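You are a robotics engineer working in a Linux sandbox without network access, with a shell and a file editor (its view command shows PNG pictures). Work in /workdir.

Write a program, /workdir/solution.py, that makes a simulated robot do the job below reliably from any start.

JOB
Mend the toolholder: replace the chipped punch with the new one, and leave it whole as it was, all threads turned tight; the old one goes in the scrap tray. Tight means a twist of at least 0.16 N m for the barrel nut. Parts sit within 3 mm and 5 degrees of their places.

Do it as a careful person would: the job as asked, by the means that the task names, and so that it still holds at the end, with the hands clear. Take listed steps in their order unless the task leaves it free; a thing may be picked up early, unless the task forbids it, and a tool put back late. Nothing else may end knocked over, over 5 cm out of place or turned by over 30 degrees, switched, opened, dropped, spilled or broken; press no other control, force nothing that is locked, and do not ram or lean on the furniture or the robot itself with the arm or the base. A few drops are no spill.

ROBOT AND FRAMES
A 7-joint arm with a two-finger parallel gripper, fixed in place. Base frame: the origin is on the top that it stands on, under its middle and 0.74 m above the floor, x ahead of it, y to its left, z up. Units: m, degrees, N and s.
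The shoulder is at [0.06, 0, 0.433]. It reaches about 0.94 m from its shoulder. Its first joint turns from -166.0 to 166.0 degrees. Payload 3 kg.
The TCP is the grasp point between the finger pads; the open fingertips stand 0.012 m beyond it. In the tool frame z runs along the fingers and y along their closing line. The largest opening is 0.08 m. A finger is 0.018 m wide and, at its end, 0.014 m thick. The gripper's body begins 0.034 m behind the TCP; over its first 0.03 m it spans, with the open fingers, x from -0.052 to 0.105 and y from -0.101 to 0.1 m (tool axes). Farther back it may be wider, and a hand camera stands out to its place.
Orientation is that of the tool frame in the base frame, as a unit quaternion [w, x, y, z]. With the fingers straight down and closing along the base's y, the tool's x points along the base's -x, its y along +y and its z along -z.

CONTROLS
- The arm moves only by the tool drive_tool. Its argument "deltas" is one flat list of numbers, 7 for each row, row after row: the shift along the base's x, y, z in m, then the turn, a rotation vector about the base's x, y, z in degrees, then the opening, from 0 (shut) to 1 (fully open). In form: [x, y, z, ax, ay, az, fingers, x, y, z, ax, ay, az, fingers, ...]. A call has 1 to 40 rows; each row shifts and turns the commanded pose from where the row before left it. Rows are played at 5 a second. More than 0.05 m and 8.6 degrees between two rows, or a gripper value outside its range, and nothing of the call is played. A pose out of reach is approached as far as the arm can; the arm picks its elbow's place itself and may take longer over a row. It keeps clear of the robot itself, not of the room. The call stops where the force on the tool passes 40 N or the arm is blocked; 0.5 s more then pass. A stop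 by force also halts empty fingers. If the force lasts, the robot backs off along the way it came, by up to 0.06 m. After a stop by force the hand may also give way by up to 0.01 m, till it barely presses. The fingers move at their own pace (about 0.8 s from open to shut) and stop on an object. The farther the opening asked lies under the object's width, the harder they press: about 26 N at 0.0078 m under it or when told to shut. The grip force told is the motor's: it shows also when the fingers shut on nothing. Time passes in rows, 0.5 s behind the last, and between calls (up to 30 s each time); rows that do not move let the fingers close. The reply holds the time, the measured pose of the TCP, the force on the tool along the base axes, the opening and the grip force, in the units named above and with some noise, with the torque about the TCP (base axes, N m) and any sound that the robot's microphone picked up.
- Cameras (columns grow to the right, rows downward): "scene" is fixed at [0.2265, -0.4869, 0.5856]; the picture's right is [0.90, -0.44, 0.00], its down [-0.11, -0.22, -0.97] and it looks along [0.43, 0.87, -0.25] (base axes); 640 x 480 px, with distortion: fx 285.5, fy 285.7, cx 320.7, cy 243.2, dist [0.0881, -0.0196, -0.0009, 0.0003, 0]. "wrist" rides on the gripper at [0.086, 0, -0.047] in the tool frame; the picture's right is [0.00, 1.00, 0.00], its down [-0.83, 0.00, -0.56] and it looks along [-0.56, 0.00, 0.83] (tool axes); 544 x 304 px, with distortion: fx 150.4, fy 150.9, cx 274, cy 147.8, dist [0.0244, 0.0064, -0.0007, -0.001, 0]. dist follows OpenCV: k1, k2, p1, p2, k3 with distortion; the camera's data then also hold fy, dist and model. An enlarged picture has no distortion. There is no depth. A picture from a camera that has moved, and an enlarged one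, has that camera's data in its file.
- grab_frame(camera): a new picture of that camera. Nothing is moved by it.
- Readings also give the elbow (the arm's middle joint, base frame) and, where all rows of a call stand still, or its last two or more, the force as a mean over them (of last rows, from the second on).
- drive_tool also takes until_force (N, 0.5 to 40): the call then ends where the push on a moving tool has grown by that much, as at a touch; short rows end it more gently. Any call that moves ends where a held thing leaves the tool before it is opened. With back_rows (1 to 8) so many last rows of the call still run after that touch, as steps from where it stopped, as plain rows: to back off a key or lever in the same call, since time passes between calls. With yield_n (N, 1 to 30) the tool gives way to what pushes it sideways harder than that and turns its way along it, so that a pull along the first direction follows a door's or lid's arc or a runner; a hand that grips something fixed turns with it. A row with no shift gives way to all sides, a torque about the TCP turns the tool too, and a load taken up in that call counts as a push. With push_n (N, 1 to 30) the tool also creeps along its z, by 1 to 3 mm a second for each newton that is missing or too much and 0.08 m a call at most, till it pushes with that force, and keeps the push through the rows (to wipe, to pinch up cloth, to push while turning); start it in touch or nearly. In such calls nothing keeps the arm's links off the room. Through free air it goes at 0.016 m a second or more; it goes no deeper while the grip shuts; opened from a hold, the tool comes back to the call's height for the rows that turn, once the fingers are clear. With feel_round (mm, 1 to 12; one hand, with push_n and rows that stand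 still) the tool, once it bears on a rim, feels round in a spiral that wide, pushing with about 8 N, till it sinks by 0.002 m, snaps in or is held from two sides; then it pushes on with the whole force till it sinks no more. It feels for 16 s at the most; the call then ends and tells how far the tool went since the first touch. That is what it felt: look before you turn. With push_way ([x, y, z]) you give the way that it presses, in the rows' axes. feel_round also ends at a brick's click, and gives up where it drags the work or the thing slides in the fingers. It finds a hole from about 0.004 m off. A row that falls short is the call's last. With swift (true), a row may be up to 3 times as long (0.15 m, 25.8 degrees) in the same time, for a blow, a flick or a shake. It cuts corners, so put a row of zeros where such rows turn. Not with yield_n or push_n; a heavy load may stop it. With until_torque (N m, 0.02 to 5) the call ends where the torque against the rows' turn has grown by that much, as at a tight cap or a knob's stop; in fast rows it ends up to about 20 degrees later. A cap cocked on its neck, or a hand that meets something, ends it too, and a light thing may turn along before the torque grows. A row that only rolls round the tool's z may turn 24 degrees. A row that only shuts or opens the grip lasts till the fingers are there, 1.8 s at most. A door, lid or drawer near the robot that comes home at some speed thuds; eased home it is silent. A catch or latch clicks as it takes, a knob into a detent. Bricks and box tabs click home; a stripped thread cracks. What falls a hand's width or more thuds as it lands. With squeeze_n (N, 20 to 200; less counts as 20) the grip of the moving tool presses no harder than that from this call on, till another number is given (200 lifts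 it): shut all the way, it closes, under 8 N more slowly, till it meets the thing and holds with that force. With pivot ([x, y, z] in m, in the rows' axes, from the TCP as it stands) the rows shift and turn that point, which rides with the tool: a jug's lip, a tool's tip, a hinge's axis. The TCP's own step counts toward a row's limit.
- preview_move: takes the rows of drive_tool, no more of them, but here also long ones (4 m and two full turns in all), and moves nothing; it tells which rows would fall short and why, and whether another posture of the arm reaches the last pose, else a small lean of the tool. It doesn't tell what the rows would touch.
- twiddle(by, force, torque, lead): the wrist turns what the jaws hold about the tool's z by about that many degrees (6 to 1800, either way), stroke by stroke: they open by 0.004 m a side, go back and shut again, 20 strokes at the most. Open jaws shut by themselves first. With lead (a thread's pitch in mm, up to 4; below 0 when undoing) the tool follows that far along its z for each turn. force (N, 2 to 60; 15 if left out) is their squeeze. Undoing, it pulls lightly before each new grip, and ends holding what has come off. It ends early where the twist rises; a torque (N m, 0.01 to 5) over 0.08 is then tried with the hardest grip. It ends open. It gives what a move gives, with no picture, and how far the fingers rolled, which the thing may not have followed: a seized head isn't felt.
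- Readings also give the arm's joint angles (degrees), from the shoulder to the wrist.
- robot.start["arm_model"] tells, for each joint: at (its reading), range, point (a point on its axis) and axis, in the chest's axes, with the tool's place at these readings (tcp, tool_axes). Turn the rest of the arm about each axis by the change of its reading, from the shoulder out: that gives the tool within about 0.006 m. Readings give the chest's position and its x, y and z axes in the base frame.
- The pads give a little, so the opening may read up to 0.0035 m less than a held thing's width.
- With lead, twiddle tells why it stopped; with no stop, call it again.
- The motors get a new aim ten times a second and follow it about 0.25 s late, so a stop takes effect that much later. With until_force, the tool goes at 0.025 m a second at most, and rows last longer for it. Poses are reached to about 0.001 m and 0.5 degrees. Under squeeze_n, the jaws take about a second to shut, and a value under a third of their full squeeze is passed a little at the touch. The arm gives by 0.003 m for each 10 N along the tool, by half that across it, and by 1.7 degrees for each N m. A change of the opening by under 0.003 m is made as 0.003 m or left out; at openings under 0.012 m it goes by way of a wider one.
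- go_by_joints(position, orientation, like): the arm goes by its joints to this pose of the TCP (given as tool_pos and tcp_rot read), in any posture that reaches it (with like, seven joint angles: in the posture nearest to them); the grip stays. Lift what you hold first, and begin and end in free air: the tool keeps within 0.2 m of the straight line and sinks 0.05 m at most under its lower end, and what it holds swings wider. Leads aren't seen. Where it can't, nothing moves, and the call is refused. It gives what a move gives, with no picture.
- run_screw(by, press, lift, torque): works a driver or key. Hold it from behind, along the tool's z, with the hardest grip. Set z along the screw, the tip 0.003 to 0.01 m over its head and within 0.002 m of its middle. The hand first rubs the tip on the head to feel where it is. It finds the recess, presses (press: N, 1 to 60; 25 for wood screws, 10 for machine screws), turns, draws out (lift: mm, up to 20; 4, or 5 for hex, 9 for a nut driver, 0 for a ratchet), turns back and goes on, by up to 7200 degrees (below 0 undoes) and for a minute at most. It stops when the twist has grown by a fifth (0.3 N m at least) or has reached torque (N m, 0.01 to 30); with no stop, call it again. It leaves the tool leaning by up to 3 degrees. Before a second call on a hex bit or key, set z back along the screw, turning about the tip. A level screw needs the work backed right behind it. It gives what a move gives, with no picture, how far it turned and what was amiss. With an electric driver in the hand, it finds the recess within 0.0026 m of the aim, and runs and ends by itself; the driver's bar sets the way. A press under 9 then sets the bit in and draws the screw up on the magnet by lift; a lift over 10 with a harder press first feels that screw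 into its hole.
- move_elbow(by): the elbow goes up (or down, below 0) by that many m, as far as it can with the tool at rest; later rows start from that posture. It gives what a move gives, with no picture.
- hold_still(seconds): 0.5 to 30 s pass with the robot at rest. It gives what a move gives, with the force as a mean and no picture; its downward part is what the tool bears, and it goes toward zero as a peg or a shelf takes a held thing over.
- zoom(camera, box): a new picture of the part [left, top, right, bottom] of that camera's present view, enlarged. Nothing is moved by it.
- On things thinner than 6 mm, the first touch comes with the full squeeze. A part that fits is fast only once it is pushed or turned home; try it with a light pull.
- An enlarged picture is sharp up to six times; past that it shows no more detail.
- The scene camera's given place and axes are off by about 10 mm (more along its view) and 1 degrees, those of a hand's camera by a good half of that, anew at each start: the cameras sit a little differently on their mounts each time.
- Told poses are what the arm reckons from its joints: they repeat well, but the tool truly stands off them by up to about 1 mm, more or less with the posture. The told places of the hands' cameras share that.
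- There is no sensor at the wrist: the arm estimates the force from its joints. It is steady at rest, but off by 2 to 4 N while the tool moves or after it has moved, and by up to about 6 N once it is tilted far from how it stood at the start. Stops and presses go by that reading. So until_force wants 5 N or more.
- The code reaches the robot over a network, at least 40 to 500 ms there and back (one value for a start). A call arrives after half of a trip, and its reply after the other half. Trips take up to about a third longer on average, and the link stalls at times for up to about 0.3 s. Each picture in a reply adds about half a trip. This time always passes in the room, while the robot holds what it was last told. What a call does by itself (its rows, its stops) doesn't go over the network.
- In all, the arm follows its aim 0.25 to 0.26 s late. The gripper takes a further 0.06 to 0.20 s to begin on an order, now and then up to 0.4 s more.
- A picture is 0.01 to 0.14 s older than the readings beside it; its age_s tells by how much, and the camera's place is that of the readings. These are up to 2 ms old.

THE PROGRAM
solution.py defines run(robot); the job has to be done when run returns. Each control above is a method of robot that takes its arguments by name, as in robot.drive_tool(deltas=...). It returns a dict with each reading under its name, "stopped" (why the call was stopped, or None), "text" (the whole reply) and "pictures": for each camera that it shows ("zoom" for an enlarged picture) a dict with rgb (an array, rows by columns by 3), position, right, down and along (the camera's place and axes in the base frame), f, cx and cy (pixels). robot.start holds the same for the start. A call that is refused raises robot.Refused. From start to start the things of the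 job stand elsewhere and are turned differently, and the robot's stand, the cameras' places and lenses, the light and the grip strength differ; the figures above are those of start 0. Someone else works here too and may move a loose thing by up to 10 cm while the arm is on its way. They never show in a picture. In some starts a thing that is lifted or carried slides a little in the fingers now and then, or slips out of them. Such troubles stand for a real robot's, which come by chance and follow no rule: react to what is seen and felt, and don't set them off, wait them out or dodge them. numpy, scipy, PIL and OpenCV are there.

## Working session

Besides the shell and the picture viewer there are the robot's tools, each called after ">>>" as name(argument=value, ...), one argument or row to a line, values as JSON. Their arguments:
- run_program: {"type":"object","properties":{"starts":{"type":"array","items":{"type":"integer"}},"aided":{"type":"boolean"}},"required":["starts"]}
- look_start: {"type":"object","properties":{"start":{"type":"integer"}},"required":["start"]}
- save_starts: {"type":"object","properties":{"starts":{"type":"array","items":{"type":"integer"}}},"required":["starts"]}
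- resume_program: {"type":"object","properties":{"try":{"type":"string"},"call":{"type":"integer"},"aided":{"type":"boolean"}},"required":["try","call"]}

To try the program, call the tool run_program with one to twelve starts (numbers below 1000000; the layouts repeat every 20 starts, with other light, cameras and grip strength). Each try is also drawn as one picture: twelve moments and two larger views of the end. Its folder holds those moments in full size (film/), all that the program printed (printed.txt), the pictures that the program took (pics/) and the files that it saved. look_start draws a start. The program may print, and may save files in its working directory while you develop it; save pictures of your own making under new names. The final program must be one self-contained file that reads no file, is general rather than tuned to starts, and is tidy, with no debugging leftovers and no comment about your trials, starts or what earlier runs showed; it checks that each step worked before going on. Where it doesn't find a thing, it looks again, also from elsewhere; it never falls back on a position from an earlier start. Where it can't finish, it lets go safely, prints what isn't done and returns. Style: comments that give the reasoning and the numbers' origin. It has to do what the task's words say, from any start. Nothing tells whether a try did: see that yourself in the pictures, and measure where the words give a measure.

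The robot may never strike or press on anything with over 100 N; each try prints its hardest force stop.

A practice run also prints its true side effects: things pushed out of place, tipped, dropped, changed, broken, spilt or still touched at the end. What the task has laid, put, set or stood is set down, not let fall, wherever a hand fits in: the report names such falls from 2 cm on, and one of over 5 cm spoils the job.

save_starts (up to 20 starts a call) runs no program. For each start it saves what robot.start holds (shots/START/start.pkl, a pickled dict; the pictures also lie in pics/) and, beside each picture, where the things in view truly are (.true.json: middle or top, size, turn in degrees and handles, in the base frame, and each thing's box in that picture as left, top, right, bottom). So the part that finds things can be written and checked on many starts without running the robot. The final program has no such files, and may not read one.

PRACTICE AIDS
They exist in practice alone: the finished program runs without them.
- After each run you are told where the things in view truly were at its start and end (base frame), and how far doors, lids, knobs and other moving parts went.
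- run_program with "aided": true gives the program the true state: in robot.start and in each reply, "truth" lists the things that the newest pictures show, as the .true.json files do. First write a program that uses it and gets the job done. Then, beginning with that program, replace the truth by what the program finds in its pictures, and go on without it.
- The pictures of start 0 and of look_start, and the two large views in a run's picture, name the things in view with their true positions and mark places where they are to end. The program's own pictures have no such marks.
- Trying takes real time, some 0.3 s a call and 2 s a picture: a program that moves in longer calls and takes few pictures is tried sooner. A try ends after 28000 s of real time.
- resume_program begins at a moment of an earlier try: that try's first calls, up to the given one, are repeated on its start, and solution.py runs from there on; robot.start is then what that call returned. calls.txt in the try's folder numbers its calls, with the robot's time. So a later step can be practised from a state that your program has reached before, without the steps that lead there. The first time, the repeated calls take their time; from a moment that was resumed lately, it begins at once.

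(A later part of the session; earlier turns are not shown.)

```bash
cd /workdir && cat dev/b_vision.py dev/b2_fit.py
```

```text
# ---------------------------------------------------------------- seeing

FAINT = 0.12  # slope of View.ink per pixel that grain alone seldom reaches


class View:
    """One picture of the hand camera, colour balanced, with the pose it was taken from."""

    def __init__(self, picture, eye, tool):
        self.eye, (self.tool_p, self.tool_R, self.gap) = eye, tool
        self.told_p, self.told_R = self.tool_p + self.tool_R @ eye.seat_p, self.tool_R @ eye.seat_R
        self.focal = np.array([picture["f"], picture.get("fy", picture["f"])])
        self.centre = np.array([picture["cx"], picture["cy"]])
        self.dist = picture.get("dist")
        self.rgb = picture["rgb"].astype(np.float32) / eye.cast
        self.size = np.array(self.rgb.shape[1::-1])
        logs = np.log(cv2.GaussianBlur(self.rgb, (0, 0), 0.9) + 4)
        # Brightness, two ratios of colours that shade leaves alone, and brightness over the mat's.
        tone = np.dstack([logs[..., 1], logs[..., 0] - logs[..., 1], logs[..., 2] - logs[..., 1]])
        mat = tone[is_mat(tone), 0]
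        self.tone = np.dstack([tone, tone[..., 0] - np.median(mat if len(mat) else tone[..., 0])])
        # Square roots of the colours have about the same grain in light and dark parts.
        self.ink = cv2.GaussianBlur(np.sqrt(self.rgb + 4), (0, 0), 0.9)
        self.fields = {}

    def directions(self, blur):
        """Direction of the edges as (cos, sin) of twice the angle, fading where they are faint."""
        if blur not in self.fields:
            if blur:
                self.fields[blur] = cv2.GaussianBlur(self.directions(0), (0, 0), blur)
            else:
                gy, gx = np.gradient(self.ink, axis=(0, 1))
                xx, yy, xy = (gx * gx).sum(2), (gy * gy).sum(2), (gx * gy).sum(2)
                self.fields[blur] = np.dstack([xx - yy, 2 * xy]) / (xx + yy + (2 * FAINT) ** 2)[..., None]
        return self.fields[blur]

    def camera(self, mount=None):
        mount = self.eye.mount if mount is None else mount
        return self.told_p + self.told_R @ mount[:3], self.told_R @ Rotation.from_rotvec(mount[3:]).as_matrix()

    def project(self, points, mount=None):
        c, C = self.camera(mount)
        d = (points - c) @ C
        xy = np.clip(d[..., :2] / np.maximum(d[..., 2:], 1e-3), -4, 4)
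        if self.dist is not None:
            k1, k2, p1, p2, _ = self.dist
            x, y, r2 = xy[..., 0], xy[..., 1], np.sum(xy * xy, -1)
            grow = 1 + k1 * r2 + k2 * r2 * r2
            xy = np.stack([x * grow + 2 * p1 * x * y + p2 * (r2 + 2 * x * x), y * grow + p1 * (r2 + 2 * y * y) + 2 * p2 * x * y], -1)
        return self.centre + self.focal * xy

    def sees(self, points, margin=2):
        """Which points lie in the picture and not behind a finger."""
        uv = self.project(points)
        seen = np.all((uv > margin) & (uv < self.size - 1 - margin), -1)
        eye = (self.camera()[0] - self.tool_p) @ self.tool_R
        rays = (points - self.tool_p) @ self.tool_R - eye
        rays = np.where(np.abs(rays) < 1e-9, 1e-9, rays)
        for middle, half in list(zip(*hand_boxes(self.gap)))[:5]:
            a, b = ((middle + s * (half + self.eye.doubt) - eye) / rays for s in (-1, 1))
            enter, leave = np.minimum(a, b).max(-1), np.maximum(a, b).min(-1)
            seen &= ~((enter < leave) & (enter < 1) & (leave > 0))
        return seen

    def sample(self, image, uv):
        flat = uv.reshape(-1, 2).astype(np.float32)
        padded = np.resize(flat, (-(-len(flat) // 1000), 1000, 2))
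        values = cv2.remap(image, padded, None, cv2.INTER_LINEAR, borderMode=cv2.BORDER_REPLICATE)
        return values.reshape(-1, *image.shape[2:])[:len(flat)].reshape(*uv.shape[:-1], *image.shape[2:])

    def tones(self, points):
        """Tone at these points, NaN where they are not seen."""
        return np.where(self.sees(points)[..., None], self.sample(self.tone, self.project(points)), np.nan)


class Eye:
    """The hand camera: takes pictures and knows its colour cast and its error of mounting."""

    def __init__(self, robot, hand):
        self.robot, self.hand = robot, hand
        self.mount = np.zeros(6)
        self.doubt = 0.008
        # The first picture's lowest quarter shows walls, floor and fingers, all grey.
        picture = robot.start["pictures"]["wrist"]
        low = cv2.blur(picture["rgb"].astype(np.float32), (3, 3))[picture["rgb"].shape[0] * 3 // 4:].reshape(-1, 3)
        low = low[(low.max(1) < 245) & (low.min(1) > 40)]
        self.cast = np.median(low / low[:, 1:2], axis=0).astype(np.float32)
        # All places are reckoned from the tool's told pose, so that its error cancels.
        self.seat_p = (picture["position"] - hand.p) @ hand.R
        self.seat_R = Rotation.from_matrix(hand.R.T @ np.column_stack([picture[k] for k in ("right", "down", "along")])).as_matrix()
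        self.first = View(picture, self, self.tool())

    def tool(self):
        return self.hand.p, self.hand.R, self.hand.gap

    def look(self, box=None):
        if box is None:
            return View(self.robot.grab_frame(camera="wrist")["pictures"]["wrist"], self, self.tool())
        return View(self.robot.zoom(camera="wrist", box=[int(v) for v in box])["pictures"]["zoom"], self, self.tool())

    def look_at(self, points, border=0.006):
        """An enlarged picture that just holds these points."""
        first = self.first
        as_at_first = first.tool_p + ((np.array(points) - self.hand.p) @ self.hand.R) @ first.tool_R.T
        uv = first.project((as_at_first[:, None] + border * CORNERS).reshape(-1, 3))
        middle = (uv.max(0) + uv.min(0)) / 2
        half = first.size / 2 * np.clip(np.max(np.ptp(uv, axis=0) / first.size), 1 / 6, 0.98)
        middle = np.clip(middle, half, first.size - 1 - half)
        return self.look(np.r_[middle - half, middle + half])


# Colour classes, as ranges of log(R/G) and log(B/G). Typical values: mat (-0.07, 0.10),
# wood (0.20, -0.30), tray (0.95, -0.13), brass and yellow paint under -0.7 in blue.

def is_mat(tone):
    return (tone[..., 2] - tone[..., 1] > 0.09) & (tone[..., 2] > 0.035) & (tone[..., 0] > np.log(40))


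def is_wood(tone):
    return (tone[..., 1] > 0.1) & (tone[..., 1] < 0.5) & (tone[..., 2] < -0.17) & (tone[..., 2] > -0.7)


def is_bare(tone):
    return is_mat(tone) | is_wood(tone)


def is_red(tone):
    return (tone[..., 1] > 0.55) & (tone[..., 2] > -0.45)


def is_yellowish(tone):
    return (tone[..., 2] < -0.4) & (tone[..., 1] - tone[..., 2] > 0.72) & (tone[..., 1] < 1.5 * -tone[..., 2])


def is_steel(tone):
    """Where it mirrors the mat, steel has the mat's colour but not its brightness."""
    grey = (np.abs(tone[..., 1]) < 0.25) & (np.abs(tone[..., 2]) < 0.35)
    return grey & ~is_wood(tone) & ~(is_mat(tone) & (np.abs(tone[..., 3]) < 0.5))


def is_white(tone):
    return (np.abs(tone[..., 1]) < 0.07) & (np.abs(tone[..., 2] - tone[..., 1]) < 0.08) & (tone[..., 0] > np.log(70))


def ground_grid(middle, half, cell, z=0.0):
    steps = np.arange(-half, half + cell / 2, cell)
    x, y = np.meshgrid(middle[0] + steps, middle[1] + steps, indexing="ij")
    return np.dstack([x, y, np.full_like(x, z)])


def share_of_views(views, points, test):
    """For each point: the share of the views that see it in which it passes the test."""
    tones = np.array([v.tones(points) for v in views])
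    return test(tones).sum(0) / np.maximum(np.isfinite(tones[..., 0]).sum(0), 1)


def largest_patch(mask):
    labels, count = ndimage.label(mask)
    return labels == 1 + np.argmax(np.bincount(labels.ravel())[1:]) if count else mask


def hull(mask):
    corners = cv2.convexHull(np.argwhere(mask)[:, ::-1].astype(np.int32))
    return cv2.fillConvexPoly(np.zeros(mask.shape, np.uint8), corners, 1) > 0


def peaks(score, spacing, count):
    """Indices of the highest local maxima, best first."""
    tops = np.argwhere((score == ndimage.maximum_filter(score, spacing)) & np.isfinite(score))
    return [tuple(k) for k in tops[np.argsort(-score[tuple(tops.T)], kind="stable")[:count]]]


def best_template(layer, grid, template, half, yaws):
    """Where and how turned a template, a function of (along, across) that gives weights,
    fits a layer of the ground grid best. Returns (score, place, yaw)."""
    cell = grid[1, 0, 0] - grid[0, 0, 0]
    near = ground_grid((0, 0), cell * np.ceil(half / cell), cell)
    best = (-np.inf, None, None)
    for yaw in yaws:
        weights = template(near @ heading(yaw), near @ heading(yaw + 90))
        score = cv2.filter2D(layer.astype(np.float32), -1, weights.astype(np.float32), borderType=cv2.BORDER_CONSTANT)
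        k = np.unravel_index(np.argmax(score), score.shape)
        if score[k] > best[0]:
            best = (float(score[k]), at_height(grid[k], 0), float(yaw))
    return best


def spread(mask):
    return mask / mask.sum()


class Shape:
    """A thing's edges, in mm: a turned profile of (radius, height) from the foot up, the rims
    of bores, and closed outlines through corners (x, y, z). Hidden corners of the profile
    show no edge."""

    def __init__(self, profile=(), rims=(), outlines=(), hidden=(), bore=0.0):
        self.profile = profile = np.array(profile, float).reshape(-1, 2) * MM
        self.rims = [tuple(v) for k, v in enumerate(profile) if k not in hidden] + [(r * MM, z * MM) for r, z in rims]
        self.bore = bore * MM
        self.rims += [(self.bore, 0.0)] * (bore > 0)
        self.drums = [(min(a[0], b[0]), a[1], b[1]) for a, b in zip(profile, profile[1:]) if b[1] > a[1]]
        self.sides = [(a[0], a[1], b[1]) for a, b in zip(profile, profile[1:]) if b[1] > a[1] + MM and a[0] == b[0]]
        self.lines = [(a * MM, b * MM) for corners in outlines for a, b in zip(np.array(corners), np.roll(corners, 1, 0))]
        self.radius, self.height = profile.max(0) if len(profile) else (0.0, 0.0)

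    def edges(self, eye, spacing):
        """Points and tangents of the edges that an eye at this place (own axes) can see."""
        points, tangents = [], []
        for r, z in self.rims:
            a = np.linspace(0, 2 * np.pi, max(16, int(2 * np.pi * r / spacing)), endpoint=False)
            points.append(np.column_stack([r * np.cos(a), r * np.sin(a), np.full_like(a, z)]))
            tangents.append(np.column_stack([-np.sin(a), np.cos(a), 0 * a]))
        lines = list(self.lines)
        for r, z0, z1 in self.sides:
            if np.hypot(*eye[:2]) > r:
                for sign in (-1, 1):
                    touch = r * heading(bearing(eye) + sign * np.degrees(np.arccos(r / np.hypot(*eye[:2]))))
                    lines.append((touch + z0 * UP, touch + z1 * UP))
        for a, b in lines:
            count = max(1, int(np.linalg.norm(b - a) / spacing))
            points.append(a + (np.arange(count)[:, None] + 0.5) / count * (b - a))
            tangents.append(np.tile(unit(b - a), (count, 1)))
        points, tangents = np.vstack(points), np.vstack(tangents)
        rays = eye - points
        rays[np.abs(rays[:, 2]) < 1e-6, 2] = 1e-6
        nearest = -np.sum(points[:, :2] * rays[:, :2], 1) / np.sum(rays[:, :2] ** 2, 1)
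        free = np.ones(len(points), bool)
        for r, z0, z1 in self.drums:
            a, b = ((z - points[:, 2]) / rays[:, 2] for z in (z0, z1))
            enter, leave = np.maximum(np.minimum(a, b), 0), np.maximum(a, b)
            closest = points[:, :2] + np.clip(nearest, enter, leave)[:, None] * rays[:, :2]
            bore = (np.linalg.norm(points[:, :2], axis=1) < r - MM) & (points[:, 2] > z1 - 1.3 * MM) & (rays[:, 2] > 0)
            free &= (leave - enter < 1e-4) | bore | (np.linalg.norm(closest, axis=1) > r - 0.05 * MM)
        if self.bore:
            at_top = points[:, :2] + ((self.height - points[:, 2]) / rays[:, 2])[:, None] * rays[:, :2]
            free |= np.maximum(np.linalg.norm(points[:, :2], axis=1), np.linalg.norm(at_top, axis=1)) < self.bore + 0.05 * MM
        return points[free], tangents[free]


def frame(axis, yaw=None):
    """Axes of a thing whose own z lies along `axis` and whose own x points about to `yaw`."""
    side = unit(np.cross(axis, heading(bearing(axis) + 90 if yaw is None else yaw)))
    return np.column_stack([np.cross(side, axis), side, axis])


def visible_edges(view, shape, origin, axes, pixels=4.0, mount=None):
    """Edge points (own axes) about so many pixels apart, and their normals in the picture."""
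    eye = (view.camera(mount)[0] - origin) @ axes
    spacing = pixels * np.linalg.norm(eye - shape.height / 2 * UP) / view.focal[0]
    local, tangents = shape.edges(eye, spacing)
    points = origin + local @ axes.T
    along = view.project(points + 1e-4 * tangents @ axes.T, mount) - view.project(points, mount)
    keep = view.sees(points) & (np.linalg.norm(along, axis=1) > 1e-6)
    return local[keep], unit(along[keep])[:, ::-1] * [1, -1]


def edge_match(view, shape, origins, axes, blur=0.0, pixels=5.0):
    """For neighbouring origins: how well the picture's edges run along the shape's, from 0
    for chance to 1. Direction counts, not contrast, so light and background matter little."""
    origins = np.atleast_2d(origins)
    local, normals = visible_edges(view, shape, origins.mean(0), axes, pixels)
    if len(local) < 12:
        return np.zeros(len(origins))
    doubled = np.column_stack([normals[:, 0] ** 2 - normals[:, 1] ** 2, 2 * normals[:, 0] * normals[:, 1]])
    found = view.sample(view.directions(blur), view.project(origins[:, None] + local @ axes.T))
    return np.einsum("onk,nk->o", found, doubled) / len(local)


def nearest_edges(view, shape, origin, axes, reach, mount=None):
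    """For each visible edge point of the shape, the picture's best edge within reach (pixels):
    the point, its normal, how far along that the edge lies, and its clearness (0 for none)."""
    local, normals = visible_edges(view, shape, origin, axes, 3.0, mount)
    if len(local) < 4:
        return local, normals, np.zeros(len(local)), np.zeros(len(local))
    steps = np.arange(-reach - 1.5, reach + 1.6, 0.5)
    uv = view.project(origin + local @ axes.T, mount)
    profile = view.sample(view.ink, uv[:, None] + steps[:, None] * normals[:, None])
    slope = np.linalg.norm(profile[:, 2:] - profile[:, :-2], axis=2)
    left, mid, right = slope[:, :-2], slope[:, 1:-1], slope[:, 2:]
    worth = np.sqrt(mid) * np.exp(-(steps[2:-2] / reach) ** 2) * ((mid >= left) & (mid > right) & (mid > FAINT))
    k, rows = worth.argmax(1), np.arange(len(uv))
    left, mid, right = left[rows, k], mid[rows, k], right[rows, k]
    shift = steps[2:-2][k] + np.clip(0.25 * (left - right) / np.minimum(left - 2 * mid + right, -1e-6), -0.5, 0.5)
    return local, normals, shift, mid / (mid + 2 * FAINT) * (worth[rows, k] > 0)


def edge_support(view, shape, origin, axes):
    """Share of the shape's edges that lie on a clear edge of the picture to within a pixel."""
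    _, _, shift, clearness = nearest_edges(view, shape, origin, axes, 2)
    return float(np.mean(clearness * np.exp(-(shift / 1.2) ** 2))) if len(shift) >= 12 else 0.0


def fit_edges(sights, guess, leeway, reaches=(5, 3, 2)):
    """Least squares fit of shapes to pictures. A sight is (view, shape, place), where place
    gives origin, axes and camera mount for the parameters; leeway is their prior spread.
    Edges are sought within each of the reaches (pixels) in turn."""
    guess, leeway = np.array(guess, float), np.array(leeway, float)
    x = np.zeros(len(guess))
    for reach in reaches:
        pairs = []
        for view, shape, place in sights:
            origin, axes, mount = place(guess + x * leeway)
            local, normals, shift, clearness = nearest_edges(view, shape, origin, axes, reach, mount)
            goal = np.sum(view.project(origin + local @ axes.T, mount) * normals, 1) + shift
            pairs.append((view, place, *(v[clearness > 0] for v in (local, normals, goal, clearness))))
        if sum(len(p[2]) for p in pairs) < 12:
            return guess

        def misses(x):
            out = []
            for view, place, local, normals, goal, _ in pairs:
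                origin, axes, mount = place(guess + x * leeway)
                out.append(np.sum(view.project(origin + local @ axes.T, mount) * normals, 1) - goal)
            return np.concatenate(out)

        # Neighbouring edge points err alike, so each counts only a tenth against the prior.
        trust = 0.1 * np.concatenate([p[5] for p in pairs])
        for _ in range(4):
            miss = misses(x)
            J = np.column_stack([(misses(x + 1e-3 * e) - miss) / 1e-3 for e in np.eye(len(x))])
            weighted = J.T * (trust / (1 + (miss / (0.35 * reach)) ** 2))
            x = x - np.linalg.solve(weighted @ J + np.eye(len(x)), weighted @ miss + x)
    return guess + x * leeway


def best_fit(view, shape, place, guesses, leeway, expected=None):
    """The fit with the most support, from several guesses: neighbouring edges are easily taken
    for each other. A fit loses up to 0.1 of its support by being far from what is expected."""
    def worth(x):
        off = 0.0 if expected is None else np.linalg.norm((x - expected) / leeway)
        return edge_support(view, shape, *place(x)[:2]) - 0.1 * min(off / 3, 1) ** 2

    return max((fit_edges([(view, shape, place)], guess, leeway, (8, 5, 3, 2)) for guess in guesses), key=worth)
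```

```bash
cd /workdir && cat dev/c_things.py dev/rec.py dev/dry.py dev/offjob.py
```

```text
# ---------------------------------------------------------------- the things

def chamfered(length, width, chamfer, z):
    a, b, c = length / 2, width / 2, chamfer
    return [(x, y, z) for x, y in [(a, b - c), (a - c, b), (c - a, b), (-a, b - c), (-a, c - b), (c - a, -b), (a - c, -b), (a, c - b)]]


# The kit's measures, in mm, taken from enlarged pictures.
PLATE = chamfered(103.2, 57, 5.8, 11.3)
WHOLE_HOLDER = Shape([(21, 11.3), (21, 31), (21, 87.4), (20.3, 88), (10, 88), (10, 96.8), (8.9, 98), (4.5, 98), (4.5, 108)],
                     rims=[(11.4, 88), (6.3, 97)], outlines=[PLATE], hidden=(4, 7, 8))
BLOCK = Shape(outlines=[chamfered(110, 56, 4, 22)])
TRAY = Shape(outlines=[chamfered(140, 85, 4, 28)])
# An A3 sheet that leans back; its own origin is the middle of its lower edge.
LEAFLET = Shape(outlines=[[(-210, 0, 2), (210, 0, 2), (210, 134, 265), (-210, 134, 265)]])


PUNCH = [(9, 0), (9, 8), (6, 8), (6, 64), (4.5, 65.6), (4.5, 79), (3.7, 80)]
PUNCH_TIP = 0.111  # its height in the holder
BLOCK_FLOOR = 0.010  # height of the new punch's foot in its block
PITCH = 0.002
THREAD_TURN = 1080  # degrees from the thread's start to its end
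THREAD_RISE = PITCH * THREAD_TURN / 360


class Part:
    """A turned part: the widths at which it can be gripped, the height of its foot in the holder,
    how far above the foot the TCP grips (all in mm), and the tilts of the hand that suit it."""

    def __init__(self, name, shape, colour, widths, seat, grip, tilts):
        self.name, self.shape, self.colour, self.tilts = name, shape, colour, tilts
        self.widths, self.seat, self.grip = np.array(widths) * MM, seat * MM, grip * MM
        self.width, self.opening = self.widths[0], self.widths[0] + 0.016
        self.foot, self.axis = None, UP

    def outline(self, foot, axis):
        return np.vstack([rod_points(foot + z0 * axis, axis, r, z1 - z0) for r, z0, z1 in self.shape.sides])

    def body(self, axis):
        """Points within the part's walls, from its middle."""
        return np.vstack([rod_points((z0 - self.shape.height / 2) * axis, axis, r - 0.004, z1 - z0)
                          for r, z0, z1 in self.shape.sides])[::5]

    def stands(self, axis):
        """Whether the part, let go with its axis this way, rights itself: 5 degrees inside its tipping angle."""
        return np.arccos(min(axis[2], 1)) < np.arctan2(self.shape.radius, self.shape.height / 2) - np.radians(5)

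    def lowest(self, axis):
        """Height of the part's lowest point above its foot when its axis points this way."""
        return float(np.min(self.shape.profile @ [-np.hypot(*axis[:2]), axis[2]]))


def toolholder_parts():
    """The palm is 34 mm behind the TCP and the punch stands 58 mm out of the collar, so the
    low parts are gripped with the hand tilted. The nose is gripped just above its flange."""
    nose = [(14, 0), (14, 4.2), (13.3, 5), (10, 5), (10, 19.8), (8.9, 21)]
    return [Part("barrel nut", Shape([(21, 0), (21, 56.4), (20.3, 57)], [(10.5, 56)]), is_steel, [42], 31, 50, [0]),
            Part("stripper nose", Shape(nose, [(6.3, 20)], hidden=(2,)), is_yellowish, [20, 28], 77, 18.5, [0]),
            Part("stripper spring", Shape([(13, 0), (13, 24)], [(6.5, 24)], bore=6.5), is_yellowish, [26], 53, 19, [45]),
            Part("punch collar", Shape([(15, 0), (15, 13.4), (14.4, 14)], [(6.25, 13.2), (7.1, 14)], bore=6.25),
                 is_steel, [30], 39, 16, [45]),
            Part("chipped punch", Shape(PUNCH[:5] + [(4.5, 76)], hidden=(2, 5)), is_steel, [12], 31, 50, [60, 52, 45, 35]),
            Part("new punch", Shape(PUNCH, hidden=(2,)), is_yellowish, [12], 31, 56, [0, -15, 15, -28, 30, -36, 45])]


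def flat(x):
    """Place of a thing that stands on the bench, from (x, y, yaw)."""
    return at_height(x, 0), frame(UP, x[2]), None


def upright(foot):
    return foot, np.eye(3), None


def find_leaflet(views, middle):
    """(x, y, yaw): bare bench before and beside a white slope that is as wide as the sheet."""
    def template(along, back):
        under = (np.abs(along) < 0.205) & (back > 0.005) & (back < 0.06)
        before = (np.abs(along) < 0.205) & (back < -0.005) & (back > -0.03)
        beside = (np.abs(np.abs(along) - 0.235) < 0.02) & (back > 0) & (back < 0.06)
        return 0.7 * spread(before) + 0.3 * spread(beside) - spread(under)

    grid = ground_grid(middle, 0.55, 0.005)
    layer = share_of_views(views, grid, is_mat) + 0.5 * share_of_views(views, grid, is_wood) - share_of_views(views, grid, is_white)
    score, place, yaw = best_template(layer, grid, template, 0.27, range(0, 360, 4))
    # A perfect match scores 2.
    return fit_edges([(v, LEAFLET, flat) for v in views], [*place[:2], yaw], [0.01, 0.01, 3], (8, 5, 3)) if score > 0.9 else None


def behind_leaflet(leaflet, points, border=0.0):
    local = (points - at_height(leaflet, 0)) @ frame(UP, leaflet[2])
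    return (np.abs(local[..., 0]) < 0.21 + border) & (local[..., 1] > -border)


def find_tray(views, middle, half):
    """(x, y, yaw) of a red box with the tray's measures, or None."""
    def template(along, across):
        beyond = np.maximum(np.abs(along) - 0.07, np.abs(across) - 0.0425)
        return spread(beyond < 0) - 0.5 * spread((beyond > 0) & (beyond < 0.015))

    grid = ground_grid(middle, half, 0.003, 0.028)
    score, place, yaw = best_template(share_of_views(views, grid, is_red), grid, template, 0.11, range(0, 180, 4))
    return fit_edges([(v, TRAY, flat) for v in views], [*place[:2], yaw], [0.004, 0.004, 3], (4, 3, 2)) if score > 0.5 else None


def holder_candidates(views, grid, allowed):
    """Dark upright things, as (x, y, yaw), those most like the holder first."""
    tones = np.array([v.tones(grid + z * UP) for v in views for z in (0.035, 0.05, 0.065)])
    light = np.where(is_red(tones) | np.isnan(tones[..., 0]), np.log(150), tones[..., 0]).mean(0)
    found = []
    for k in peaks(np.where(allowed, -ndimage.gaussian_filter(light, 1.5), -np.inf), 11, 6):
        spots = ground_grid(grid[k], 0.016, 0.002).reshape(-1, 3)
        # Each view has its own best spot: the camera's mount is not yet known.
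        matches = np.array([[edge_match(v, WHOLE_HOLDER, spots, frame(UP, yaw), 1.0, 3.0) for v in views] for yaw in range(0, 180, 6)])
        turn = int(np.argmax(matches.max(2).mean(1)))
        found.append((matches[turn].max(1).mean(), np.r_[spots[matches[turn].argmax(1)].mean(0)[:2], 6.0 * turn]))
    return [x for match, x in sorted(found, key=lambda f: -f[0]) if match > 0.3]


def calibrate(views, guess):
    """The holder's (x, y, yaw) and the camera's mount, from views of it with the hand turned
    differently: an error of the mount turns with the hand, the holder does not."""
    def place(x):
        return at_height(x, 0), frame(UP, x[2]), x[3:]

    # The mount is off by about 6 mm and 0.6 degrees.
    prior, leeway = np.r_[guess, np.zeros(6)], np.array([0.01, 0.01, 4] + [0.005] * 3 + [0.011] * 3)
    spots = ground_grid(guess, 0.02, MM).reshape(-1, 3)
    seen = [v.project(spots[np.argmax(edge_match(v, WHOLE_HOLDER, spots, frame(UP, guess[2]), 2.0))] + 0.06 * UP) for v in views]

    def misses(x):
        pixels = [v.project(at_height(x, 0.06), x[3:]) - uv for v, uv in zip(views, seen)]
        return np.r_[np.ravel(pixels) / 3, (x - prior) / leeway]

    rough = optimize.least_squares(misses, prior, x_scale=leeway, loss="soft_l1").x
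    x = fit_edges([(v, WHOLE_HOLDER, place) for v in views], rough, leeway, (14, 9, 6, 4, 3, 2))
    return x[:3], x[3:]


def block_of(views, foot):
    """(x, y, yaw) of the block whose hole, 24 mm from its middle, holds the new punch."""
    options = [np.r_[(foot + 0.024 * heading(yaw))[:2], yaw] for yaw in range(0, 360, 4)]
    return max(options, key=lambda x: sum(edge_match(v, BLOCK, *flat(x)[:2], 2.0)[0] for v in views))


def standing_candidates(views, part, grid, allowed):
    """Feet of upright things of the part's colour and shape, the best match first."""
    colour = np.mean([share_of_views(views, grid + share * part.shape.height * UP, part.colour) for share in (0.4, 0.65, 0.9)], 0)
    cells = part.width / 3 / (grid[1, 0, 0] - grid[0, 0, 0])
    alone = ndimage.gaussian_filter(colour, cells) - ndimage.gaussian_filter(colour, 3 * cells)
    found = []
    for k in peaks(np.where(allowed, alone, -np.inf), 9, 8):
        spots = ground_grid(grid[k], 0.012, 0.001, grid[k][2]).reshape(-1, 3)
        match = np.mean([edge_match(v, part.shape, spots, np.eye(3), 1.0, 3.0) for v in views], 0)
        found.append((match.max() * (0.5 + 0.5 * colour[k]), spots[match.argmax()]))
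    note("candidates", part.name, [(round(float(m), 2), f[:2].round(3)) for m, f in found])
    return [foot for match, foot in sorted(found, key=lambda f: -f[0]) if match > 0.1]


def likeness(view, part, foot, axis):
    """How well edges and colour say that the part is there, 0 to 1."""
    body = foot + np.linspace(0.25, 0.85, 5)[:, None] * part.shape.height * axis
    across = unit(np.cross(axis, view.camera()[0] - foot))
    tones = view.tones(np.vstack([body + side * 0.33 * part.width * across for side in (-1, 1)]))
    # Bare steel mirrors its surroundings, so of a grey part it is only asked that it isn't yellow.
    fits = is_yellowish(tones) == (part.colour is is_yellowish)
    colour = fits[np.isfinite(tones[:, 0])].mean() if np.isfinite(tones).any() else 0.0
    return float(edge_match(view, part.shape, foot, frame(axis), 0.7, 3.0)[0] * min(1.0, 0.3 + colour))


def fit_pose(views, part, foot, axis, reaches):
    """The foot and axis near these that fit the views best, and the likeness there."""
    half, yaw = part.shape.height / 2, bearing(axis) + 90

    def place(x):
        return x[:3] - half * unit(x[3:]), frame(unit(x[3:]), yaw), None

    x = fit_edges([(v, part.shape, place) for v in views], np.r_[foot + half * axis, axis], [0.004] * 3 + [0.15] * 3, reaches)
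    foot, axis = place(x)[0], unit(x[3:])
    return foot, axis, float(np.mean([likeness(v, part, foot, axis) for v in views]))


def fallen_candidates(views, part, grid, is_free, holder):
    """Feet and axes at which the part may have come to rest in the free space over the grid: any
    way up on anything up to 33 mm high, or hanging on the holder. The best match comes first."""
    cell, half = grid[1, 0, 0] - grid[0, 0, 0], part.shape.height / 2
    cells = grid[:, :, None] + np.arange(0, 0.12, cell)[:, None] * UP
    solid = share_of_views(views, cells, part.colour) ** 2 * is_free(cells)

    def filled(middles, axis):
        """How far the part's body, with its middle at these places, shows its colour in all views."""
        index = np.rint((middles[:, None] + part.body(axis) - cells[0, 0, 0]) / cell).astype(int)
        return solid.ravel()[np.ravel_multi_index(index.T, solid.shape, mode="clip")].mean(0)

    middles = cells[ndimage.uniform_filter(solid, int(part.width / cell)) > 0.35]
    hanging, found = np.hypot(*(middles - holder)[:, :2].T) < 0.015, []
    for rise, step in ((90, 360), (-90, 360), (0, 10), (22, 15), (-22, 15), (50, 30), (75, 60)):
        for turn in range(0, 360, step):
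            axis = np.cos(np.radians(rise)) * heading(turn) + np.sin(np.radians(rise)) * UP
            low = middles[:, 2] - half * axis[2] + part.lowest(axis)
            resting = np.where(hanging, (low > part.seat - 0.008) & (rise > 45), np.abs(low - 0.015) < 0.018)
            # A part leans or lies high up less often than it lies on the mat.
            worth = filled(middles[resting], axis) * np.where((low < 0.005) | hanging, 1.0, 0.85)[resting]
            best = [k for k in np.argsort(-worth)[:2000] if worth[k] > 0.5]
            feet, worth = middles[resting][best] - half * axis, worth[best]
            # Within a tile of 60 mm the part looks alike from the camera.
            tiles = np.floor(feet[:, :2] / 0.06) @ [100, 1]
            for tile in (tiles == tile for tile in np.unique(tiles)):
                match = worth[tile] * np.mean([edge_match(v, part.shape, feet[tile], frame(axis), 1.5, 5.0) for v in views], 0)
                found.append((match.max(), feet[tile][match.argmax()], axis))
    fits = [fit_pose(views, part, foot, axis, (4, 3, 2)) for _, foot, axis in sorted(found, key=lambda f: -f[0])[:20]]
    fits = [(like * filled((foot + half * axis)[None], axis)[0], foot, axis) for foot, axis, like in fits]
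    distinct = []
    for worth, foot, axis in sorted(fits, key=lambda fit: -fit[0]):
        if worth > 0.12 and all(np.linalg.norm(foot - other) > 0.008 or axis @ way < 0.9 for other, way in distinct):
            distinct.append((foot, axis))
            note("fallen", part.name, foot, axis, worth)
    return distinct


# ---- dev recording
import pickle, sys, traceback
np.set_printoptions(precision=4, suppress=True, linewidth=250, legacy='1.25')
DROP=0; MAXDROP=6; TUMBLE=0.5; SEED=0
SHOTS=[]; TRUTH={}; LOGF=open('log.txt','w'); STATE=dict(t=0,n=0)
def log(*a): print(*a,file=LOGF,flush=True)
def note(*a):
    if a[0]=='GIVEN UP': log(traceback.format_exc())
    if a[0] in('TROUBLE','UNWIND'):
        STATE['p']=STATE.get('p',0)+1
        if STATE['p']<9: print(STATE['n'],a[0][0],str(a[1])[:60] if a[0][0]=='T' else '',end='; ')
    log('%3d %5.1f'%(STATE['n'],STATE['t']),*[('%.4g'%x if isinstance(x,float) else x[:50] if isinstance(x,str) else np.array(x) if isinstance(x,list) and x and isinstance(x[0],float) else x) for x in a])
class Spy:
    def __init__(s,r): s._r=r; s.start=r.start; s.Refused=r.Refused; s.upd(r.start); 'wrist' in r.start['pictures'] or s.start['pictures'].update(s.grab_frame(camera='wrist')['pictures'])
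    def upd(s,r):
        STATE['t']=r.get('clock',STATE['t'])
        if r.get('sound'): note('SOUND',r['sound'])
        if r.get('stopped') and 'changed by as much' not in r['stopped'] and 'torque grew' not in r['stopped']: log('      STOP',STATE['n'],r['stopped'],r.get('finger_gap'),r.get('tool_pos'))
        for t in r.get('truth') or []:
            o=TRUTH.get(t['name'])
            if o and 'centre' in t and t['name'] in('scrap tray','punch block','leaflet') and np.linalg.norm(np.subtract(o['centre'],t['centre']))>0.002: log('      MOVED',STATE['n'],t['name'],o['centre'],o['yaw'],t['centre'],t['yaw'])
            TRUTH[t['name']]=t
    def drop(s,f,k):
        job=JOBS[0]; rows=np.reshape(k['deltas'],(-1,7)).copy(); h=job.hand
        if 'rng' not in STATE: STATE['rng']=np.random.default_rng(int(s.start['pictures']['wrist']['rgb'].sum())+SEED); STATE['drops']=0
        rng=STATE['rng']
        if not job.held or len(k)>1 or len(rows)<4 or rows[:,6].max()>0 or np.abs(rows[:,:3]).sum()<0.025 or STATE['drops']>=MAXDROP: return
        if rng.random()>DROP*(1 if job.held in job.rings else 2): return
        STATE['drops']+=1
        cut=int(rng.integers(2,min(len(rows),32))); rows=rows[:cut+1]; end=h.p+rows[:,:3].sum(0)
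        if end[2]>0.13 and np.hypot(*(end-job.holder)[:2])>0.04 and rng.random()<TUMBLE:
            R=h.R
            for r in rows: R=Rotation.from_rotvec(r[3:6],degrees=True).as_matrix()@R
            side=1 if R[2,0]>0.3 else rng.choice([-1,1]); extra=np.zeros((int(rng.integers(3,7)),7)); extra[:,3:6]=-side*7*R[:,1]*np.sign(np.cross(R[:,1],R[:,0])[2] or 1)
            rows=np.vstack([rows,extra])
        rows[-1,6]=(h.gap+0.014)/0.08
        r=f(deltas=[float(v) for v in rows.ravel()]); STATE['n']+=1
        r=dict(f(deltas=[0.0]*7)); r['stopped']='FORCED: the held thing left the tool'; s.upd(r); return r
    def __getattr__(s,n):
        f=getattr(s._r,n)
        def g(**k):
            STATE['n']+=1
            if DROP and n=='drive_tool':
                r=s.drop(f,k)
                if r: return r
            r=f(**k); s.upd(r); return r
        return g
def raw(v):
    d={k:x for k,x in v.__dict__.items() if k not in('eye','tone','ink','fields')}; d['rgb']=np.round(d['rgb']*v.eye.cast).astype(np.uint8); d['cast']=v.eye.cast; d['mount']=v.eye.mount.copy(); return d
def keep(tag,v):
    SHOTS.append(dict(raw(v),tag=tag,truth=dict(TRUTH),call=STATE['n']))
    for n,t in TRUTH.items():
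        if tag.startswith(n): log('          truth',n,t['centre'],'tilt',t.get('tilt'),'yaw',t['yaw'])
    return v
def dump(): pickle.dump(SHOTS,open('shots.pkl','wb'))
_run=run; JOBS=[]; _init=Job.__init__
def _i(s,r): _init(s,r); JOBS.append(s)
Job.__init__=_i
def run(robot):
    robot=Spy(robot)
    try: _run(robot)
    finally:
        try: keep('last',JOBS[0].eye.look())
        except Exception: pass
        dump()
# dry run of the planning with random fallen poses: dry.py drops seeds layouts...
import sys, os, traceback
os.environ['OMP_NUM_THREADS']='1'; os.environ['OPENBLAS_NUM_THREADS']='1'
exec(open('/workdir/dev/offjob.py').read())
LOG=[]
class Stuck(Exception): pass
def note(*a):
    LOG.append(a)
    if a[0]=='TROUBLE' and [str(b[1]) for b in LOG if b[0]=='TROUBLE'][-5:].count(str(a[1]))==5 and str(a[1])!='drop': raise Stuck()
def base(n):
    f='/tmp/job%d.pkl'%n
    return offjob(('019_start%d' if n<12 else '020_start%d')%n,n)[0]
def dry(n,seed,drops,force=None):
    LOG.clear(); job=base(n); h=job.hand; K=h.kinematics; rng=np.random.default_rng(1000*seed+n); S=dict(drops=0,true={},steps=[],gap=0)
    class R_:
        class Refused(Exception): pass
        def preview_move(s,deltas): return dict(text='ok')
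        def go_by_joints(s,**k): h.q=np.array(k['like']); h.p,h.R=K.forward(h.q)[:2]; return None
    h.robot=R_(); h.read=lambda r:None
    def play(poses,free=True,**k):
        for p,yaw,tilt,o in poses: h.q=K.solve(p,attitude(yaw,tilt),h.q,6)[0]
        h.p=h.goal=h.aim=p; h.R=h.aim_R=attitude(yaw,tilt); h.yaw,h.tilt,h.opening=yaw,tilt,o; h.gap=o or S['gap']; h.stopped=None; return True
    h.play=play; play([(at_height(job.holder,.2),job.facing,0,.08)]*5); h.q=K.posture(h.p,h.yaw,0)[0]
    job.sight=lambda part:None; job.check_hold=lambda:None; job.unscrew=lambda:None
    job.tighten=lambda:setattr(job,'twist',.3)
    job.lower_to_touch=lambda p,force=8:h.move(p)
    job.seen_in_holder=lambda part:True
    def search(part):
        if part in S['true']: job.mark(part,*S['true'].pop(part))
    job.search=search
    def scrap():
        floor=at_height(job.tray,.004); h.move(job.hover(floor,.06,lambda spot:job.placing(spot,job.laying_slants(),yaws=[job.tray[2]+e+s for e in (0,180) for s in (0,-12,12,-24,24)]))); job.let_go(floor,.08)
    job.scrap=scrap; fetch=job.fetch
    def f(part):
        S['gap']=part.width; fetch(part); S['steps'].append(part.name.split()[-1][:3]+('' if part.axis is UP else '/%.0f'%job.lean))
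        if S['drops']<drops and (part.name==force if force else rng.random()<.25):
            S['drops']+=1; kind=rng.choice(['lie','lie','up','inv']) if part in job.rings else 'lie'
            for _ in range(1000):
                a=UP if kind=='up' else -UP if kind=='inv' else unit(heading(rng.uniform(0,360))-UP*{'stripper nose':.26,'chipped punch':.05,'new punch':.05}.get(part.name,0))
                m=at_height(h.p,0)+np.r_[rng.normal(0,.07,2),0]; foot=m-at_height(part.shape.height/2*a,part.lowest(a)); o=part.outline(foot,a)
                others=job.room.points([part.name]); others=others[np.linalg.norm(others-m,axis=1)<.15]
                if job.is_free(o,part).all() and (not len(others) or np.linalg.norm(o[:,None]-others,axis=2).min()>.005) and np.hypot(*(m-job.tray*[1,1,0])[:2])>.045: break
            S['true'][part]=(foot,a); S['steps'].append('DROP:%s@%s'%(kind,m[:2].round(2))); h.gap=0; raise Trouble('drop')
    job.fetch=f; job.survey=lambda:None; t=time.time()
    try: job.mend(); res='ok'
    except (Trouble,Stuck) as e: res='FAIL'
    except Exception: res=traceback.format_exc()
    tr=[str(a[1]) for a in LOG if a[0]=='TROUBLE' and str(a[1])!='drop']
    rooms=[a[2][0] for a in LOG if a[0] in('plan','plan grip') and a[2]]
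    return job,'%2d/%d %s %.0fs minroom %.0f | %s | %s'%(n,seed,res,time.time()-t,1000*min(rooms,default=0),' '.join(S['steps'][:30]),{k[-32:]:tr.count(k) for k in set(tr)})
def w(a): return dry(*a)[1]
if __name__=='__main__':
    from multiprocessing import Pool
    drops=int(sys.argv[1]); force=sys.argv[4] if len(sys.argv)>4 else None
    with Pool(2) as P:
        for r in P.imap(w,[(n,s,drops,force) for s in eval(sys.argv[2]) for n in eval(sys.argv[3])]): print(r,flush=True)
exec(open('/workdir/dev/off.py').read()); exec(open('/workdir/dev/d_job.py').read())
class FR:
    def __init__(s,n): s.start=pickle.load(open(f'/workdir/shots/{n%20}/start.pkl','rb'))
def offjob(run,n):
    eye,V=load(run); job=Job(FR(n)); job.wide=[v for v in V if v.tag=='wide']; job.near=[v for v in V if v.tag=='near']
    cal=[v for v in V if v.tag=='cal'][-4:]
    T=truth0(n); g=np.r_[T['barrel nut']['centre'][:2],T['barrel nut']['yaw']]
    holder,eye.mount=calibrate(cal,g); eye.doubt=0.002
    job.plate=holder; job.holder=at_height(holder,0); job.facing=job.hand.kinematics.azimuth(job.holder)+45
    job.room.things["plate"] = np.vstack([box_points(holder, 0.104, 0.058, [0.009])] + [rod_points(job.holder + side * 0.038 * heading(holder[2]) + 0.016 * UP, UP, 0.007, 0) for side in (-1, 1)])
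    job.room.things["boss"] = rod_points(job.holder, UP, 0.021, 0.039)
    for p in job.parts[:5]: job.mark(p,job.holder+p.seat*UP)
    job.map_bench(job.holder); job.new_punch_found()
    return job,eye,V
def plot(job,extra={},out='/tmp/a.png',S=900):
    im=Image.new('RGB',(S*3//4,S*3//4),'white'); d=ImageDraw.Draw(im); c=job.holder
    def px(p): p=np.atleast_2d(p); return np.column_stack([im.width/2+(p[:,0]-c[0])*S,im.height/2-(p[:,1]-c[1])*S])
    for u,v in px(job.grid[job.mat]): d.point((u,v),fill=(150,190,255))
    cols=['red','green','blue','orange','purple','brown','black','magenta','teal','gray','olive','navy','maroon','lime']
    for i,(k,v) in enumerate({**job.room.things,**extra}.items()):
        for u,w in px(v): d.ellipse([u-1,w-1,u+1,w+1],fill=cols[i%14])
        d.text((3,3+11*i),k,fill=cols[i%14])
    im.save(out); return im
```

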